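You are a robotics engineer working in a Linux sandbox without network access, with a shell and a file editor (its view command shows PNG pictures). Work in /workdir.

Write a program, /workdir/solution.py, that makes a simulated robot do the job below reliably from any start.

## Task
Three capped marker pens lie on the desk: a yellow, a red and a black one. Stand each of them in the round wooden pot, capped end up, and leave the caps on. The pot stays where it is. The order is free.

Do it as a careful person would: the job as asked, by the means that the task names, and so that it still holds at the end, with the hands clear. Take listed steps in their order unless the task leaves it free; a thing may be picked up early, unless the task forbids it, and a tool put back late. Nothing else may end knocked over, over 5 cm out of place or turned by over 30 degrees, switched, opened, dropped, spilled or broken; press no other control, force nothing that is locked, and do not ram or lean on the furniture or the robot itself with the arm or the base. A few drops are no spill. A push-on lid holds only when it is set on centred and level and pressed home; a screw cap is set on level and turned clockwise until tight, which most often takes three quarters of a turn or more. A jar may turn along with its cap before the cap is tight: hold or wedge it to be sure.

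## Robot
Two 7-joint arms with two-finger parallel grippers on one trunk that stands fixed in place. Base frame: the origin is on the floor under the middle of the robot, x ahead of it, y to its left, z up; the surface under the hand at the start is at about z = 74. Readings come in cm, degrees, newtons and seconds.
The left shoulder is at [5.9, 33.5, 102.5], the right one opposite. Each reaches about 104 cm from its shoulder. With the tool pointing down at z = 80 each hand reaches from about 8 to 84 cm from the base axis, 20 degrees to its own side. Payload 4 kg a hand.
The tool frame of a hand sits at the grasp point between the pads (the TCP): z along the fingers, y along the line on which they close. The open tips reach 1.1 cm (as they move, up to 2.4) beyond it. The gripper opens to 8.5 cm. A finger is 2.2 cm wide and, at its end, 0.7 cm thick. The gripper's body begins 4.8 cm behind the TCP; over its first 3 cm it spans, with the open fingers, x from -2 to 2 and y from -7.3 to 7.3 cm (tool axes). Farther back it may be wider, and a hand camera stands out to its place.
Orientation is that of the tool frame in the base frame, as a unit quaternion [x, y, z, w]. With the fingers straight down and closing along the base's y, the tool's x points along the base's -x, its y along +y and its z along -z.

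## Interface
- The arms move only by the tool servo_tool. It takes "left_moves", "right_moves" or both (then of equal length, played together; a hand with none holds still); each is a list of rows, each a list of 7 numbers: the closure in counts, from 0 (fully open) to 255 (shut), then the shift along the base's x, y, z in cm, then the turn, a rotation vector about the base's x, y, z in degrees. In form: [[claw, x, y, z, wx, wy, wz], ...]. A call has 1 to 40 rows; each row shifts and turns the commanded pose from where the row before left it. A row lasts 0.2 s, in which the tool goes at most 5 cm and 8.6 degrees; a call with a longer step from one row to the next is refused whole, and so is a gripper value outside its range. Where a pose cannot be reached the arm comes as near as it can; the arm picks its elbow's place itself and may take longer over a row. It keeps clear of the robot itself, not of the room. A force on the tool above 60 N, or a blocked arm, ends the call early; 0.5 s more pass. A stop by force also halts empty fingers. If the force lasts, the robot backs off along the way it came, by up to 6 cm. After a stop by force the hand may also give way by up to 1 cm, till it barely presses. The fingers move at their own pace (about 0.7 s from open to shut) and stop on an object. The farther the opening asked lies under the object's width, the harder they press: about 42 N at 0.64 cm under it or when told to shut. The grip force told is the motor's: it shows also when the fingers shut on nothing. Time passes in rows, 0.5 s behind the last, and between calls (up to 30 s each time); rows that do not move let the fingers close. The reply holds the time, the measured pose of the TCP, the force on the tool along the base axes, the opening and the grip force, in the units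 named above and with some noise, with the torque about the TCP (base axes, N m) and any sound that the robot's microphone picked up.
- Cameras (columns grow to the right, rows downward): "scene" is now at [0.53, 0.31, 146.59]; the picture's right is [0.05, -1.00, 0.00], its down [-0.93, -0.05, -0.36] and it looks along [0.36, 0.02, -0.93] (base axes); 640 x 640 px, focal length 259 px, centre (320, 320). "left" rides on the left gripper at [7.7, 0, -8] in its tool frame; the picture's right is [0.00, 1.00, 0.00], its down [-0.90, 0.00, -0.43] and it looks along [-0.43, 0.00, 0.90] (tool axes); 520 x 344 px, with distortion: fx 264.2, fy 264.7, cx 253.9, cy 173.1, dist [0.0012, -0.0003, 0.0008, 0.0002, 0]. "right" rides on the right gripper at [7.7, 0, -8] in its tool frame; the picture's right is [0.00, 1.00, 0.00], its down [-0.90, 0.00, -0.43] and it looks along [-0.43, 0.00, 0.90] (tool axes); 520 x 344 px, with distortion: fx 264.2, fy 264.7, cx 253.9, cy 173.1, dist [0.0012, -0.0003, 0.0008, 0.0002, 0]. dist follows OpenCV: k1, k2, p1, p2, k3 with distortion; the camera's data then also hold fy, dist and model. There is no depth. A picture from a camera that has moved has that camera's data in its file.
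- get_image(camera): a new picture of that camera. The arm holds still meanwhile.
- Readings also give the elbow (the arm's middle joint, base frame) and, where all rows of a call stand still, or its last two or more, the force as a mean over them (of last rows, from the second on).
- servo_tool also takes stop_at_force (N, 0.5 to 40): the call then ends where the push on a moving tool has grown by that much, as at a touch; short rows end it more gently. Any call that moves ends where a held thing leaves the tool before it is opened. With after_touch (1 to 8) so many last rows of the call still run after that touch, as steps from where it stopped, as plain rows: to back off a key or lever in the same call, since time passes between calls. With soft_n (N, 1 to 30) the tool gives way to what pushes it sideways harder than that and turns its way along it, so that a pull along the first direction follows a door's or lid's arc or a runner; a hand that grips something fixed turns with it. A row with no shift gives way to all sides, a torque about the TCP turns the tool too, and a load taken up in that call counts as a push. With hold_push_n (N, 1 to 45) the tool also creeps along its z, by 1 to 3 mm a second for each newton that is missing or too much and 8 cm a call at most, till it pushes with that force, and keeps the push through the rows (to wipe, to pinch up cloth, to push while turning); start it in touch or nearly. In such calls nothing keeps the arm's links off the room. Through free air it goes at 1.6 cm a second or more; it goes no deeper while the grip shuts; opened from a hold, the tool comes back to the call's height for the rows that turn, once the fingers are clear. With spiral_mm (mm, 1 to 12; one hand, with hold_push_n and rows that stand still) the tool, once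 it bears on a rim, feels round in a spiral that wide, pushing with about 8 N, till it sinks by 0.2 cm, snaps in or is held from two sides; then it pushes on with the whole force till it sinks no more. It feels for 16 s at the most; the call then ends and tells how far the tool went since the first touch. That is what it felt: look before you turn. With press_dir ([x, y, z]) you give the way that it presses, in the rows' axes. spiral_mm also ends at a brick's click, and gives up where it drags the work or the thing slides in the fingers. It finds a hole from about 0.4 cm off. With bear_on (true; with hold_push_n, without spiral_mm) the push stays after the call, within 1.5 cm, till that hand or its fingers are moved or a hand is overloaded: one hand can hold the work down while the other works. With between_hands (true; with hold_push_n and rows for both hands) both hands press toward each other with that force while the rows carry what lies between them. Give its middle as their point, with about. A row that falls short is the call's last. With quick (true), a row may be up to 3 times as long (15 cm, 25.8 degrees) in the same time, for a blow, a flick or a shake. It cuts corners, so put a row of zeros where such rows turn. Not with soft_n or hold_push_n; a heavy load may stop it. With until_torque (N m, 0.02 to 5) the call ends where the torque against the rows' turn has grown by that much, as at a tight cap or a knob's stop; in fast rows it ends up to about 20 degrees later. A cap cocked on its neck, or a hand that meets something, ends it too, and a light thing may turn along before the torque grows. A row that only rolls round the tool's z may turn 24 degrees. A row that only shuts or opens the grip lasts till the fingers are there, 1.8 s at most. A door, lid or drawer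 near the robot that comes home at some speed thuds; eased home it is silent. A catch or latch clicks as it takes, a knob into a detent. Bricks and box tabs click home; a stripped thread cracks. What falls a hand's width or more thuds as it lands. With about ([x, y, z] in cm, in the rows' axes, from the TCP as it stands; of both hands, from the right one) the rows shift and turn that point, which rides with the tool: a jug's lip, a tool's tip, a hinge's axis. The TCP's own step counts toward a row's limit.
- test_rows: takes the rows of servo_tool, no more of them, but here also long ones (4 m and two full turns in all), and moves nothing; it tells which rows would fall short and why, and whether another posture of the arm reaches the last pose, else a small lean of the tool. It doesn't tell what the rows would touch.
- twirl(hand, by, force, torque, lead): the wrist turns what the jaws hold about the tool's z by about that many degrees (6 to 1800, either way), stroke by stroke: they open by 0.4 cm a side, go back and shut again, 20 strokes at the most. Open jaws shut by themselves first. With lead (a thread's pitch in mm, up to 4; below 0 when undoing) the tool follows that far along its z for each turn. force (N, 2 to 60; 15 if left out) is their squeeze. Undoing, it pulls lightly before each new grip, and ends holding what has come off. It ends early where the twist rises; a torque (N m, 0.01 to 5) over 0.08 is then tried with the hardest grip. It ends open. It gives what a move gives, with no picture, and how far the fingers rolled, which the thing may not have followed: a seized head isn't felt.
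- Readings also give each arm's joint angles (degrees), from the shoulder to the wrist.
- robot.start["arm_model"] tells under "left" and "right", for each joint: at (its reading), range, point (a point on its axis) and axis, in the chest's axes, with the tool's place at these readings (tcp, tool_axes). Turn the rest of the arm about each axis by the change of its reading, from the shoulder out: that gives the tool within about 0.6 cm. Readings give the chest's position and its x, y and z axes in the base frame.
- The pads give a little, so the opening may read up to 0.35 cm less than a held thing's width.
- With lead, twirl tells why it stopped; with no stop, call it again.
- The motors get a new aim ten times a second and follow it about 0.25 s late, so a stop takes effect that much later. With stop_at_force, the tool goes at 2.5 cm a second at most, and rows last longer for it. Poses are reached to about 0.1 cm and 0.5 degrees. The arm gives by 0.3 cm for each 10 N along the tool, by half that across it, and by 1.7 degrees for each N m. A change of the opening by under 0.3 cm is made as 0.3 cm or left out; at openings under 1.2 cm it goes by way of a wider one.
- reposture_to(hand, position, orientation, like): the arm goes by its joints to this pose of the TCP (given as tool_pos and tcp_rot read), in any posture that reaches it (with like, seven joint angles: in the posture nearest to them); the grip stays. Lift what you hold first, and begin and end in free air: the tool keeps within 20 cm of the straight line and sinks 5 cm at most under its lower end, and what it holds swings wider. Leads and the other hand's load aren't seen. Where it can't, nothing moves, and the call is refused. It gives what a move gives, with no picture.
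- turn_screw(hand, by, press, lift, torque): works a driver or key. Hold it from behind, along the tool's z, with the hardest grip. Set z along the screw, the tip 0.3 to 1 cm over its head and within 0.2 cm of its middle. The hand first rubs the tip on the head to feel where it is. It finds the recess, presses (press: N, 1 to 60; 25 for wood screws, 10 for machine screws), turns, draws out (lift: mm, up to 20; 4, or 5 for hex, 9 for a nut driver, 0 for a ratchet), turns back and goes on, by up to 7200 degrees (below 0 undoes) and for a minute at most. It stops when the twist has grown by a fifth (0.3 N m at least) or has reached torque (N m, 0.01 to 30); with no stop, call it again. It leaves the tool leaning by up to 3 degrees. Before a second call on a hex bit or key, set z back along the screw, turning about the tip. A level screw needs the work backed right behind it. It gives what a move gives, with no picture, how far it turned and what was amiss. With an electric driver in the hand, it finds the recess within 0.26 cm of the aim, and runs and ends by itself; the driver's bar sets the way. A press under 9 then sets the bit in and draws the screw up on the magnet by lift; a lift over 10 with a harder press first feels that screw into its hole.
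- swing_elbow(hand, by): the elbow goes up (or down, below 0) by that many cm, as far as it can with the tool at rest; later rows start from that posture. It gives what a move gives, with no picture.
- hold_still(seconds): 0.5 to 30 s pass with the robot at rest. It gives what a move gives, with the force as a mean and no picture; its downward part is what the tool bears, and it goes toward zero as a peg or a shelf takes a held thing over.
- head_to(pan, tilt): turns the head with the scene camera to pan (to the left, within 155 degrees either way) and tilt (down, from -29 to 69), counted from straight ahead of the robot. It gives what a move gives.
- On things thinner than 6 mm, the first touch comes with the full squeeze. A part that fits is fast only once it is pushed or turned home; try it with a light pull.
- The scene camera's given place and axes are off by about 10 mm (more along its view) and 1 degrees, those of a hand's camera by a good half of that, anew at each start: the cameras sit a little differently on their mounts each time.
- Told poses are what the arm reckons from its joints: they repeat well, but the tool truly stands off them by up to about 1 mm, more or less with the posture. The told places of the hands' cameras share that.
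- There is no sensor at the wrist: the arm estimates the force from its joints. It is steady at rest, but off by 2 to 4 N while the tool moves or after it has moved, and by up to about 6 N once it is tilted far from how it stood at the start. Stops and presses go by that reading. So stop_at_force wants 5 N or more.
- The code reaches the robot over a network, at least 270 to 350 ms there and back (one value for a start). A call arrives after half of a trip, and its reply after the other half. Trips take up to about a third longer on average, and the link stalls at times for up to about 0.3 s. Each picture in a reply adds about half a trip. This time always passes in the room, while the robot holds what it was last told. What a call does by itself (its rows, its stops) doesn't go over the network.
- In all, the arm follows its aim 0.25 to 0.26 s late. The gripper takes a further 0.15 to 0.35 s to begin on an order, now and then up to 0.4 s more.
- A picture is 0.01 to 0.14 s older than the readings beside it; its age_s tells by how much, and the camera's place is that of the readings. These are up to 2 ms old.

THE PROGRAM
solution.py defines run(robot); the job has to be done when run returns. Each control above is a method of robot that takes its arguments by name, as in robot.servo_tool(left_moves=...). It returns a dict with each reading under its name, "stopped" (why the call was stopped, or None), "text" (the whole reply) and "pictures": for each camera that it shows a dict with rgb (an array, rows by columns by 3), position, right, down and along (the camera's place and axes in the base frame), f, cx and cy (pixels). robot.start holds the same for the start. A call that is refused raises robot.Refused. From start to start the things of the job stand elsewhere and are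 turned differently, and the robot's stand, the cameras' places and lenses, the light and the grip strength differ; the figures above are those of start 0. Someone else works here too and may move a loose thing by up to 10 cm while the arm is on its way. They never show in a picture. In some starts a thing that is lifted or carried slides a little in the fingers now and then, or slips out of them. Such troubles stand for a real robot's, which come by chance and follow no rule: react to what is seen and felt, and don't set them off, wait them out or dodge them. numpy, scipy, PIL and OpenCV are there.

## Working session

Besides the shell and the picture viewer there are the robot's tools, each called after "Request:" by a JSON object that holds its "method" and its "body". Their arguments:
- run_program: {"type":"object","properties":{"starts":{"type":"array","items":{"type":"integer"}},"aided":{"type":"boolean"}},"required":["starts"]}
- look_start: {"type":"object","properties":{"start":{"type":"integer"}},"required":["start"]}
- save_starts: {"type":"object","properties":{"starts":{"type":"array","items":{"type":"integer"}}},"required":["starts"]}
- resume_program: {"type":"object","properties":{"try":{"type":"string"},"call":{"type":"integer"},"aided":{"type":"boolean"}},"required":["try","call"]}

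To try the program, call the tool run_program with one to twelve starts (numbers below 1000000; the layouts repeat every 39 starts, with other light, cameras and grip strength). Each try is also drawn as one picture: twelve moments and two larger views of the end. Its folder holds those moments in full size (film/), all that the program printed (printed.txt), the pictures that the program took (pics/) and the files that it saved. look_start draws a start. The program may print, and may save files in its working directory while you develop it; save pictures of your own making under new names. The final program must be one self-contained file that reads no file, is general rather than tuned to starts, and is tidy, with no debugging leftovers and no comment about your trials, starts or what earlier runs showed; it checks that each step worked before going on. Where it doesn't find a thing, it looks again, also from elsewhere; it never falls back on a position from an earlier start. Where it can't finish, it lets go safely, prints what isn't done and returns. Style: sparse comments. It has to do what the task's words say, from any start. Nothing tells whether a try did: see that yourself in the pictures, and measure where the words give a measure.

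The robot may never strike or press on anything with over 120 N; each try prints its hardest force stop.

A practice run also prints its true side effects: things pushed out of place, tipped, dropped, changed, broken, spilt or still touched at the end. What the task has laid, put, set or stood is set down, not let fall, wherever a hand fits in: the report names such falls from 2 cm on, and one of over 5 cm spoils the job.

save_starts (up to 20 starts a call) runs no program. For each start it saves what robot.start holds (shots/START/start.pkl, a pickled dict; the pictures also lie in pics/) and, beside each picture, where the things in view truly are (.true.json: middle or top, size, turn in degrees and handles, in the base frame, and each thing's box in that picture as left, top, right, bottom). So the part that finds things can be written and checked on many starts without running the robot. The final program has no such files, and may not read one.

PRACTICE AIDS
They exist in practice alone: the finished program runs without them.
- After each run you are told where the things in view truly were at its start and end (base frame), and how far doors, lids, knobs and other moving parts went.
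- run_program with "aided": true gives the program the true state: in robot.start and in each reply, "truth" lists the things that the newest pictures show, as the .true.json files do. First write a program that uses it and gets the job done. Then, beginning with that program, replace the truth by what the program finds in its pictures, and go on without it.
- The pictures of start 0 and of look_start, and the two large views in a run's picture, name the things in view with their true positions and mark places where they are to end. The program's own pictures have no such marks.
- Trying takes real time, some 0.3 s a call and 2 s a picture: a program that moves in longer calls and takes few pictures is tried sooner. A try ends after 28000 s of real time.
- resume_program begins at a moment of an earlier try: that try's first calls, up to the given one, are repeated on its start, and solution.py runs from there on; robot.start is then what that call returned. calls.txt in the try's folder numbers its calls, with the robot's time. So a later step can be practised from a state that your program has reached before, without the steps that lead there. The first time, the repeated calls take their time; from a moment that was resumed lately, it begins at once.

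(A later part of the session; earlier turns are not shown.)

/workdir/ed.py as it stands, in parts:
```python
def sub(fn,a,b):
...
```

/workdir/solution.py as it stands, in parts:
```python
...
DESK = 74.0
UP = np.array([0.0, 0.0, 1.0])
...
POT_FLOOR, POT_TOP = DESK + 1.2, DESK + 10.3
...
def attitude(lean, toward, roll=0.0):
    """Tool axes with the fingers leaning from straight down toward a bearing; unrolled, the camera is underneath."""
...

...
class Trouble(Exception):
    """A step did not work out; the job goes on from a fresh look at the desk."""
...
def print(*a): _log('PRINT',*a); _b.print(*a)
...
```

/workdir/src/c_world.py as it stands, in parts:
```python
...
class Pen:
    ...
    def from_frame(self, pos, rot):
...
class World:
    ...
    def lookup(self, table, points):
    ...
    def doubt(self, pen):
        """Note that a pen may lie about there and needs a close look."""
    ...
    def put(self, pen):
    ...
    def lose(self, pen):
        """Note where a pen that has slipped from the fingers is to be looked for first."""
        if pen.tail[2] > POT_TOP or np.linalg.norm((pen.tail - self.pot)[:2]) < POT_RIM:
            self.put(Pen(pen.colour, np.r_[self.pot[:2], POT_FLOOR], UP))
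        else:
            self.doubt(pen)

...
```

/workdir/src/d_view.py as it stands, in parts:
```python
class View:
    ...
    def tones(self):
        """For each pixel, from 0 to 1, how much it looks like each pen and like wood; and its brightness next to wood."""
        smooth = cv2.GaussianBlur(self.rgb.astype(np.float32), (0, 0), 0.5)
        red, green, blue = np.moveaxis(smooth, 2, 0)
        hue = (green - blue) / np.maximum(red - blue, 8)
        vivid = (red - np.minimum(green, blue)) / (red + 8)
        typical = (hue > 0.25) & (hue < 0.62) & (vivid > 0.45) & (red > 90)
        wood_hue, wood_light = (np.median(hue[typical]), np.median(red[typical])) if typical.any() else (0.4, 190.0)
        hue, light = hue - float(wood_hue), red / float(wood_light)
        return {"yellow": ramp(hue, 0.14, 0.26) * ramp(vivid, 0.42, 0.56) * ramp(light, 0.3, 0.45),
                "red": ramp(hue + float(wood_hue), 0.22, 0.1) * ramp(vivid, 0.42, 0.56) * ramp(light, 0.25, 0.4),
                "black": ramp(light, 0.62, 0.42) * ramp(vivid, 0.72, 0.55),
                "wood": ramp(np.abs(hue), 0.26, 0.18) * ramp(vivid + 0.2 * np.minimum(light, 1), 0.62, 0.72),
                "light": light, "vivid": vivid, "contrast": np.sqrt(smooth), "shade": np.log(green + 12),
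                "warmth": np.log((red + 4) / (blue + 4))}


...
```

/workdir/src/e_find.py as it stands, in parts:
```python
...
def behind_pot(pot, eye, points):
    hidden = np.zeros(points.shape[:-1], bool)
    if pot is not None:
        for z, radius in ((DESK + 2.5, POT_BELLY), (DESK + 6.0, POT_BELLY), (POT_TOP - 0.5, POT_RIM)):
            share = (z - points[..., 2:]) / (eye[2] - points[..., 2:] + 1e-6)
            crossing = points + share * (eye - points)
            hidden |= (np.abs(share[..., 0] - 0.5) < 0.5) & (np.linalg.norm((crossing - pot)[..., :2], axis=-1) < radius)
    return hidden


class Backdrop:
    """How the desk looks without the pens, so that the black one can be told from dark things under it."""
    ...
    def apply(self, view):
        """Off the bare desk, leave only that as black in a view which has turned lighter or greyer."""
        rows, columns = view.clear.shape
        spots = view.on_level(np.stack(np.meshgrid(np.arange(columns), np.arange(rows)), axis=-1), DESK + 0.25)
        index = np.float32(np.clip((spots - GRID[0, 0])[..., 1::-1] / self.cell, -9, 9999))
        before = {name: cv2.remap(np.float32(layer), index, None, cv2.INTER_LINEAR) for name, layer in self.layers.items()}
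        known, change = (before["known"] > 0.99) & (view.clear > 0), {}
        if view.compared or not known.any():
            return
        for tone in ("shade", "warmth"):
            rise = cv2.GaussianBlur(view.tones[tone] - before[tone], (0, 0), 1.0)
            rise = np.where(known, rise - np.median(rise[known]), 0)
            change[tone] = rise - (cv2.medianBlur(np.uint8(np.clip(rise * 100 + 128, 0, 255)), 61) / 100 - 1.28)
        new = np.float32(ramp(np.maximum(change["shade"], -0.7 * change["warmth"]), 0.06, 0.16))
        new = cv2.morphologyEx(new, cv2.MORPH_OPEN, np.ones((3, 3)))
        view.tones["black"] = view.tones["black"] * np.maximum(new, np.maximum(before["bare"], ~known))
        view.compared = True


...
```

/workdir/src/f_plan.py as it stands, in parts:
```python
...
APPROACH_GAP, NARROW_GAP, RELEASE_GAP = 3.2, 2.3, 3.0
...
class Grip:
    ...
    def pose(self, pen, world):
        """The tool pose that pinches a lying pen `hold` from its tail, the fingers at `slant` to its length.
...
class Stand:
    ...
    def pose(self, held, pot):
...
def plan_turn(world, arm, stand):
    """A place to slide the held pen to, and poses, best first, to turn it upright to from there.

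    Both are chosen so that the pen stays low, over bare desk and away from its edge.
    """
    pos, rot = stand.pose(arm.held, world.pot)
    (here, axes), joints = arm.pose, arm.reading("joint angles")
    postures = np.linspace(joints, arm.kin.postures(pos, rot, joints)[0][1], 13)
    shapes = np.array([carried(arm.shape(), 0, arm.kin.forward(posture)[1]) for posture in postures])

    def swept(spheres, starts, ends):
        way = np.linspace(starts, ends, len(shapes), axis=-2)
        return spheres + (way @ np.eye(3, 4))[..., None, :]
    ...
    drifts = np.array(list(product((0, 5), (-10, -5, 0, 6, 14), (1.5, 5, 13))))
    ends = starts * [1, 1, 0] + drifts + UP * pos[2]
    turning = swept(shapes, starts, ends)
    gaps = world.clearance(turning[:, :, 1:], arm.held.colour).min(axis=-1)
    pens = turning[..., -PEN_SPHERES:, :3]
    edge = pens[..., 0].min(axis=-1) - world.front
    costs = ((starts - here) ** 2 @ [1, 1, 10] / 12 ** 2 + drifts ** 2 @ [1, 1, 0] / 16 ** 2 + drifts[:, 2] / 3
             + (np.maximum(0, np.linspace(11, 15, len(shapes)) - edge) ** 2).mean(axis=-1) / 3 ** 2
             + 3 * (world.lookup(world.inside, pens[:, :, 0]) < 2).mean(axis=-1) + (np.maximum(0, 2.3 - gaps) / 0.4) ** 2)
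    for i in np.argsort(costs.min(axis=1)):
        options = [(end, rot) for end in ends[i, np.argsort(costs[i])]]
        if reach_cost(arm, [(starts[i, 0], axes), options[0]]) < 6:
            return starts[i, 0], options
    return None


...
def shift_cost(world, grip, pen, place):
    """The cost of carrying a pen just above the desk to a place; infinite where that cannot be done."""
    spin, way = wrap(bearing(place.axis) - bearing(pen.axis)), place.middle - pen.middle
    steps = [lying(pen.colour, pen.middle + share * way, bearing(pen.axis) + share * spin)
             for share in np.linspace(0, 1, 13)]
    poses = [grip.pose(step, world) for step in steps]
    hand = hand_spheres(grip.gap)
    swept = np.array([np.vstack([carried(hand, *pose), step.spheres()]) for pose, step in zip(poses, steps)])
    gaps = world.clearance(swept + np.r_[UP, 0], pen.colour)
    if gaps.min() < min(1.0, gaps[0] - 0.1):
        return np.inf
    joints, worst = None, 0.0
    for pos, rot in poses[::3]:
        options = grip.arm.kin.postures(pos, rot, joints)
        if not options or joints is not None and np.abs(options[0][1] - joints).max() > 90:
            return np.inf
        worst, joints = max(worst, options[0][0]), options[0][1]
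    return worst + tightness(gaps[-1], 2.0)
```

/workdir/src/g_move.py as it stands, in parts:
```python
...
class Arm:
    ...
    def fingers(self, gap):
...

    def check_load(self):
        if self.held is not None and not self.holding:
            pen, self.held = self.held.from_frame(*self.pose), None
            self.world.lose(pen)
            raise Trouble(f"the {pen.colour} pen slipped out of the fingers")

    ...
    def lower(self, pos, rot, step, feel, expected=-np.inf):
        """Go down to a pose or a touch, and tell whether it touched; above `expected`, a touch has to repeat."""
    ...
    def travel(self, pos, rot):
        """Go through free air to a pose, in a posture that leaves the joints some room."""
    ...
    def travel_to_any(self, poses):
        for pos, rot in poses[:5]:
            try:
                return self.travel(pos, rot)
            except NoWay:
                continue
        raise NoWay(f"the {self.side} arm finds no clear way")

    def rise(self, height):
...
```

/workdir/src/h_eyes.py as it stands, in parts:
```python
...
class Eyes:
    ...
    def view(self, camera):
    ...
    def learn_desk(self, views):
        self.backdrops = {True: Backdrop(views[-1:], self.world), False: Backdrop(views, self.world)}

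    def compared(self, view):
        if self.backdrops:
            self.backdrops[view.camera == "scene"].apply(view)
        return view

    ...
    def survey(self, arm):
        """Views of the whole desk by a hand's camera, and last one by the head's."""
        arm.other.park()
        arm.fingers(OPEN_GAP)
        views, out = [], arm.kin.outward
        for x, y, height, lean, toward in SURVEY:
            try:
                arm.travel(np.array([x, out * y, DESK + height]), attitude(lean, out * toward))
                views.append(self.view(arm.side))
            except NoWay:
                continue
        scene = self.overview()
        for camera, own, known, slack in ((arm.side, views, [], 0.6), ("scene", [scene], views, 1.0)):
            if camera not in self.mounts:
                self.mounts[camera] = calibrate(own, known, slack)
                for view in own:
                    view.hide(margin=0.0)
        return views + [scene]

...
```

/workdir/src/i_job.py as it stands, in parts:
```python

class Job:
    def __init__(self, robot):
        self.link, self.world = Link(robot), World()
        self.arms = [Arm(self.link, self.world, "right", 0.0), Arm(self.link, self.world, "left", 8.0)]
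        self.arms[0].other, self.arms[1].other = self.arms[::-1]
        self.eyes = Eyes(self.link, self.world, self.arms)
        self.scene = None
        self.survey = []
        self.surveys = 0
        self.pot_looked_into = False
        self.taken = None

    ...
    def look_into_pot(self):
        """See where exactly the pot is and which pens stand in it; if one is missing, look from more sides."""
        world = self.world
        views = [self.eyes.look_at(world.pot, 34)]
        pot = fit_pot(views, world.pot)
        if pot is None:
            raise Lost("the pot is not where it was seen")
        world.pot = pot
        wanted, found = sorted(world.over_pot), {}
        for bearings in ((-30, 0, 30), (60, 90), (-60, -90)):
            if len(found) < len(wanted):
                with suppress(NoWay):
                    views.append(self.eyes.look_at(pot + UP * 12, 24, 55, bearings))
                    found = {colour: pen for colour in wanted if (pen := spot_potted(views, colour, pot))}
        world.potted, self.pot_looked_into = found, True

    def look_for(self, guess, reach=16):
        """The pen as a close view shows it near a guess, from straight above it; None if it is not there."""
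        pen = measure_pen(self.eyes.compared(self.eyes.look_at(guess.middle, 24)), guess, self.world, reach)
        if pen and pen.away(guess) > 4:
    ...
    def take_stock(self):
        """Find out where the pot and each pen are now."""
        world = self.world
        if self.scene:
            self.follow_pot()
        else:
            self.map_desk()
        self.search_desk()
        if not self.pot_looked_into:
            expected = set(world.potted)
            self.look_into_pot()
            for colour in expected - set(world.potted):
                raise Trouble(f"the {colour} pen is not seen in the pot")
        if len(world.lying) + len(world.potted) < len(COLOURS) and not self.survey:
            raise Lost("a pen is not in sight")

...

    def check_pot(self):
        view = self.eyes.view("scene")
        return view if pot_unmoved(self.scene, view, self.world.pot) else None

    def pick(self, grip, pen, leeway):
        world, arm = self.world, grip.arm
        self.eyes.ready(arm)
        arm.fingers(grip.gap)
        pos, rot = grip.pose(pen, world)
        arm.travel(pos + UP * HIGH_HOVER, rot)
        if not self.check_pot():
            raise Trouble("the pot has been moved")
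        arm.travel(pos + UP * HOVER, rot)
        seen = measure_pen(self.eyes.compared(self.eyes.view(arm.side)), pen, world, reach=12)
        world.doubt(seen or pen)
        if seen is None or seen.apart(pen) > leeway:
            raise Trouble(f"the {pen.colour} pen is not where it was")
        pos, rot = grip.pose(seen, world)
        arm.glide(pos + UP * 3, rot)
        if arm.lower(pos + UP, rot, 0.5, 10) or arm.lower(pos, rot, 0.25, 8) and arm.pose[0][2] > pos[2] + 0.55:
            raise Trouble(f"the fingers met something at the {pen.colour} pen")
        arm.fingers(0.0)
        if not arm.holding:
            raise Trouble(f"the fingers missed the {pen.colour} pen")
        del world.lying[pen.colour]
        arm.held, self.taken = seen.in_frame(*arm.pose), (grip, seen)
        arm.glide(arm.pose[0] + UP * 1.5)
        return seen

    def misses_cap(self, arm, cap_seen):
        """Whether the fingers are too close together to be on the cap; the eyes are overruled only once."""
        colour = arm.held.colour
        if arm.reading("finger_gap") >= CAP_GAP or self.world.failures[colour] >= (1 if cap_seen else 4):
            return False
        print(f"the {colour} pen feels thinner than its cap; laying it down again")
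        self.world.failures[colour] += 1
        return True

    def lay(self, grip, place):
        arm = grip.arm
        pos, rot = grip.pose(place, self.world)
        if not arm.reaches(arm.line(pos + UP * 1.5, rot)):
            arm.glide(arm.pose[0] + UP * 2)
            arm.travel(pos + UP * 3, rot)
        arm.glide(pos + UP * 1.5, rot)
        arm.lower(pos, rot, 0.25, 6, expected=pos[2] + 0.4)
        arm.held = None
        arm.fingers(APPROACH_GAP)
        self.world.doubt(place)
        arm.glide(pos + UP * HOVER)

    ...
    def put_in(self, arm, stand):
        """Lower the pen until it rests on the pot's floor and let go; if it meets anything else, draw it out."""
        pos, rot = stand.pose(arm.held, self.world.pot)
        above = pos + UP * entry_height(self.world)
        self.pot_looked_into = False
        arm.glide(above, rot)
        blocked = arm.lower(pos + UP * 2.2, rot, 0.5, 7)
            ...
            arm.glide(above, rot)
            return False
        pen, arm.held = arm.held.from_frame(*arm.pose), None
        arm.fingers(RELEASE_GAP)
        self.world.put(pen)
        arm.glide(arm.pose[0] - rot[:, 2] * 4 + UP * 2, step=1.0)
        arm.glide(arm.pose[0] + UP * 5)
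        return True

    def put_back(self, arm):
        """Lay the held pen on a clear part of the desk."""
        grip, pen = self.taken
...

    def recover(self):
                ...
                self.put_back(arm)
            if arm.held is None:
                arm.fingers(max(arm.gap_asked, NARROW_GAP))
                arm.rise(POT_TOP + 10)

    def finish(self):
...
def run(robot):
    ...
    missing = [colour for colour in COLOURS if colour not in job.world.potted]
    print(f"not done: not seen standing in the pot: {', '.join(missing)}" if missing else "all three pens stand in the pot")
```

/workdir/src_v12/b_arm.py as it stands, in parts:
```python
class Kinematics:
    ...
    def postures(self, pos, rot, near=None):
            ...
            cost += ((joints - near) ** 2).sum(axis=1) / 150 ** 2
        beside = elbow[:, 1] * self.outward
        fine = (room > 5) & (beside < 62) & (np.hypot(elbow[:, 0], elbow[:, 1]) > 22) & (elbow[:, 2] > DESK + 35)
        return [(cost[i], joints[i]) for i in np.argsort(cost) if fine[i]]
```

```bash
cd /workdir && rm -rf src_v13 && cp -r src src_v13 && python3 - <<'E'
from ed import sub
sub('g_move.py','''    def check_load(self):
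''','''    def release(self, gap):
        pen, self.held = self.held.from_frame(*self.pose), None
        self.fingers(gap)
        return pen

    def check_load(self):
''')
sub('i_job.py','''        arm.held = None
        arm.fingers(APPROACH_GAP)
        self.world.doubt(place)
''','''        self.world.doubt(arm.release(APPROACH_GAP))
''')
sub('i_job.py','''        pen, arm.held = arm.held.from_frame(*arm.pose), None
        arm.fingers(RELEASE_GAP)
        self.world.put(pen)
''','''        self.world.put(arm.release(RELEASE_GAP))
''')
sub('i_job.py','''        """Lay the held pen on a clear part of the desk."""''','''        """Lay the held pen on a clear part of the desk; with no way there, set it down under the hand."""''')
sub('i_job.py','''            try:
                arm.travel(pos + UP * 3, rot)
            except NoWay:
                continue
            return self.lay(grip, place)
''','''            with suppress(NoWay):
                arm.travel(pos + UP * 3, rot)
                self.lay(grip, place)
                return
        pos, rot = arm.pose
        arm.lower(np.r_[pos[:2], DESK], rot, 0.5, 6)
        self.world.lose(arm.release(NARROW_GAP))
''')
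sub('i_job.py','''            if arm.held is None:
                arm.fingers(max(arm.gap_asked, NARROW_GAP))
                arm.rise(POT_TOP + 10)
''','''            arm.fingers(max(arm.gap_asked, NARROW_GAP))
            arm.rise(POT_TOP + 10)
''')
sub('c_world.py','"""Note where a pen that has slipped from the fingers is to be looked for first."""','"""Note where a pen that has left the fingers is to be looked for first."""')
sub('i_job.py','''    print(f"not done: not seen standing in the pot: {', '.join(missing)}" if missing else "all three pens stand in the pot")
''','''    for colour in missing:
        print(f"not done: the {colour} pen is not seen standing in the pot")
    if not missing:
        print("all three pens stand in the pot")
''')
sub('i_job.py','''            for colour in expected - set(world.potted):
                raise Trouble(f"the {colour} pen is not seen in the pot")
''','''            if gone := expected - set(world.potted):
                raise Trouble(f"the {min(gone)} pen is not seen in the pot")
''')
sub('i_job.py','''        if arm.lower(pos + UP, rot, 0.5, 10) or arm.lower(pos, rot, 0.25, 8) and arm.pose[0][2] > pos[2] + 0.55:''','''        if arm.lower(pos + UP, rot, 0.5, 10) or (arm.lower(pos, rot, 0.25, 8) and arm.pose[0][2] > pos[2] + 0.55):''')
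sub('i_job.py','''class Job:
''','''class Job:
    """Looks, makes one step with one pen, and looks again, until the pens stand in the pot."""

''')
sub('i_job.py','''    def check_pot(self):
''','''    def check_pot(self):
        """A new view by the head's camera, or None if it shows that the pot has been moved."""
''')
sub('i_job.py','''        """Whether the fingers are too close together to be on the cap; the eyes are overruled only once."""''','''        """Whether the fingers are too close together to be on the cap; a cap that was seen is doubted only once."""''')
sub('d_view.py','"""For each pixel, from 0 to 1, how much it looks like each pen and like wood; and its brightness next to wood."""','"""For each pixel, how much it looks like each pen and like wood (0 to 1), and measures of its colour."""')
sub('e_find.py','''            crossing = points + share * (eye - points)
            hidden |= (np.abs(share[..., 0] - 0.5) < 0.5) & (np.linalg.norm((crossing - pot)[..., :2], axis=-1) < radius)
''','''            off_axis = np.linalg.norm((points + share * (eye - points) - pot)[..., :2], axis=-1)
            hidden |= (share[..., 0] > 0) & (share[..., 0] < 1) & (off_axis < radius)
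''')
sub('e_find.py','''        before = {name: cv2.remap(np.float32(layer), index, None, cv2.INTER_LINEAR) for name, layer in self.layers.items()}
''','''        before = {name: cv2.remap(np.float32(layer), index, None, cv2.INTER_LINEAR)
                  for name, layer in self.layers.items()}
''')
sub('f_plan.py','''             + 3 * (world.lookup(world.inside, pens[:, :, 0]) < 2).mean(axis=-1) + (np.maximum(0, 2.3 - gaps) / 0.4) ** 2)
''','''             + 3 * (world.lookup(world.inside, pens[:, :, 0]) < 2).mean(axis=-1)
             + (np.maximum(0, 2.3 - gaps) / 0.4) ** 2)
''')
sub('f_plan.py','''    Both are chosen so that the pen stays low, over bare desk and away from its edge.
''','''    Both are chosen so that the pen stays low, over bare desk and away from its edge. None if out of reach.
''')
sub('f_plan.py','''        if not options or joints is not None and np.abs(options[0][1] - joints).max() > 90:''','''        if not options or (joints is not None and np.abs(options[0][1] - joints).max() > 90):''')
sub('g_move.py','''            try:
                return self.travel(pos, rot)
            except NoWay:
                continue
''','''            with suppress(NoWay):
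                self.travel(pos, rot)
                return
''')
sub('h_eyes.py','''            try:
                arm.travel(np.array([x, out * y, DESK + height]), attitude(lean, out * toward))
                views.append(self.view(arm.side))
            except NoWay:
                continue
''','''            with suppress(NoWay):
                arm.travel(np.array([x, out * y, DESK + height]), attitude(lean, out * toward))
                views.append(self.view(arm.side))
''')
sub('h_eyes.py','''        self.backdrops = {True: Backdrop(views[-1:], self.world), False: Backdrop(views, self.world)}
''','''        self.backdrops = {"scene": Backdrop(views[-1:], self.world), "hand": Backdrop(views, self.world)}
''')
sub('h_eyes.py','''self.backdrops[view.camera == "scene"].apply(view)''','''self.backdrops["scene" if view.camera == "scene" else "hand"].apply(view)''')
sub('b_arm.py','''        beside = elbow[:, 1] * self.outward
''','''        beside = elbow[:, 1] * self.outward
''')
E
./build.sh final; awk 'length>120 {print FNR": "length}' solution.py; wc -l solution.py; python3 - <<'E'
import ast,re,collections
s=open('/workdir/solution.py').read(); t=ast.parse(s)
names=[n.name for n in ast.walk(t) if isinstance(n,(ast.FunctionDef,ast.ClassDef))]+[x.id for n in t.body if isinstance(n,ast.Assign) for y in n.targets for x in ast.walk(y) if isinstance(x,ast.Name)]+[a.asname or a.name for n in t.body if isinstance(n,(ast.Import,ast.ImportFrom)) for a in n.names]
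print([n for n in names if len(re.findall(r'\b'+n+r'\b',s))<2])
print([l.strip() for l in s.split('\n') if '#' in l])
E
```

```text
1472 solution.py
['run']
["# x, y toward the arm's own side, height over the desk, lean, bearing toward the arm's own side"]
```

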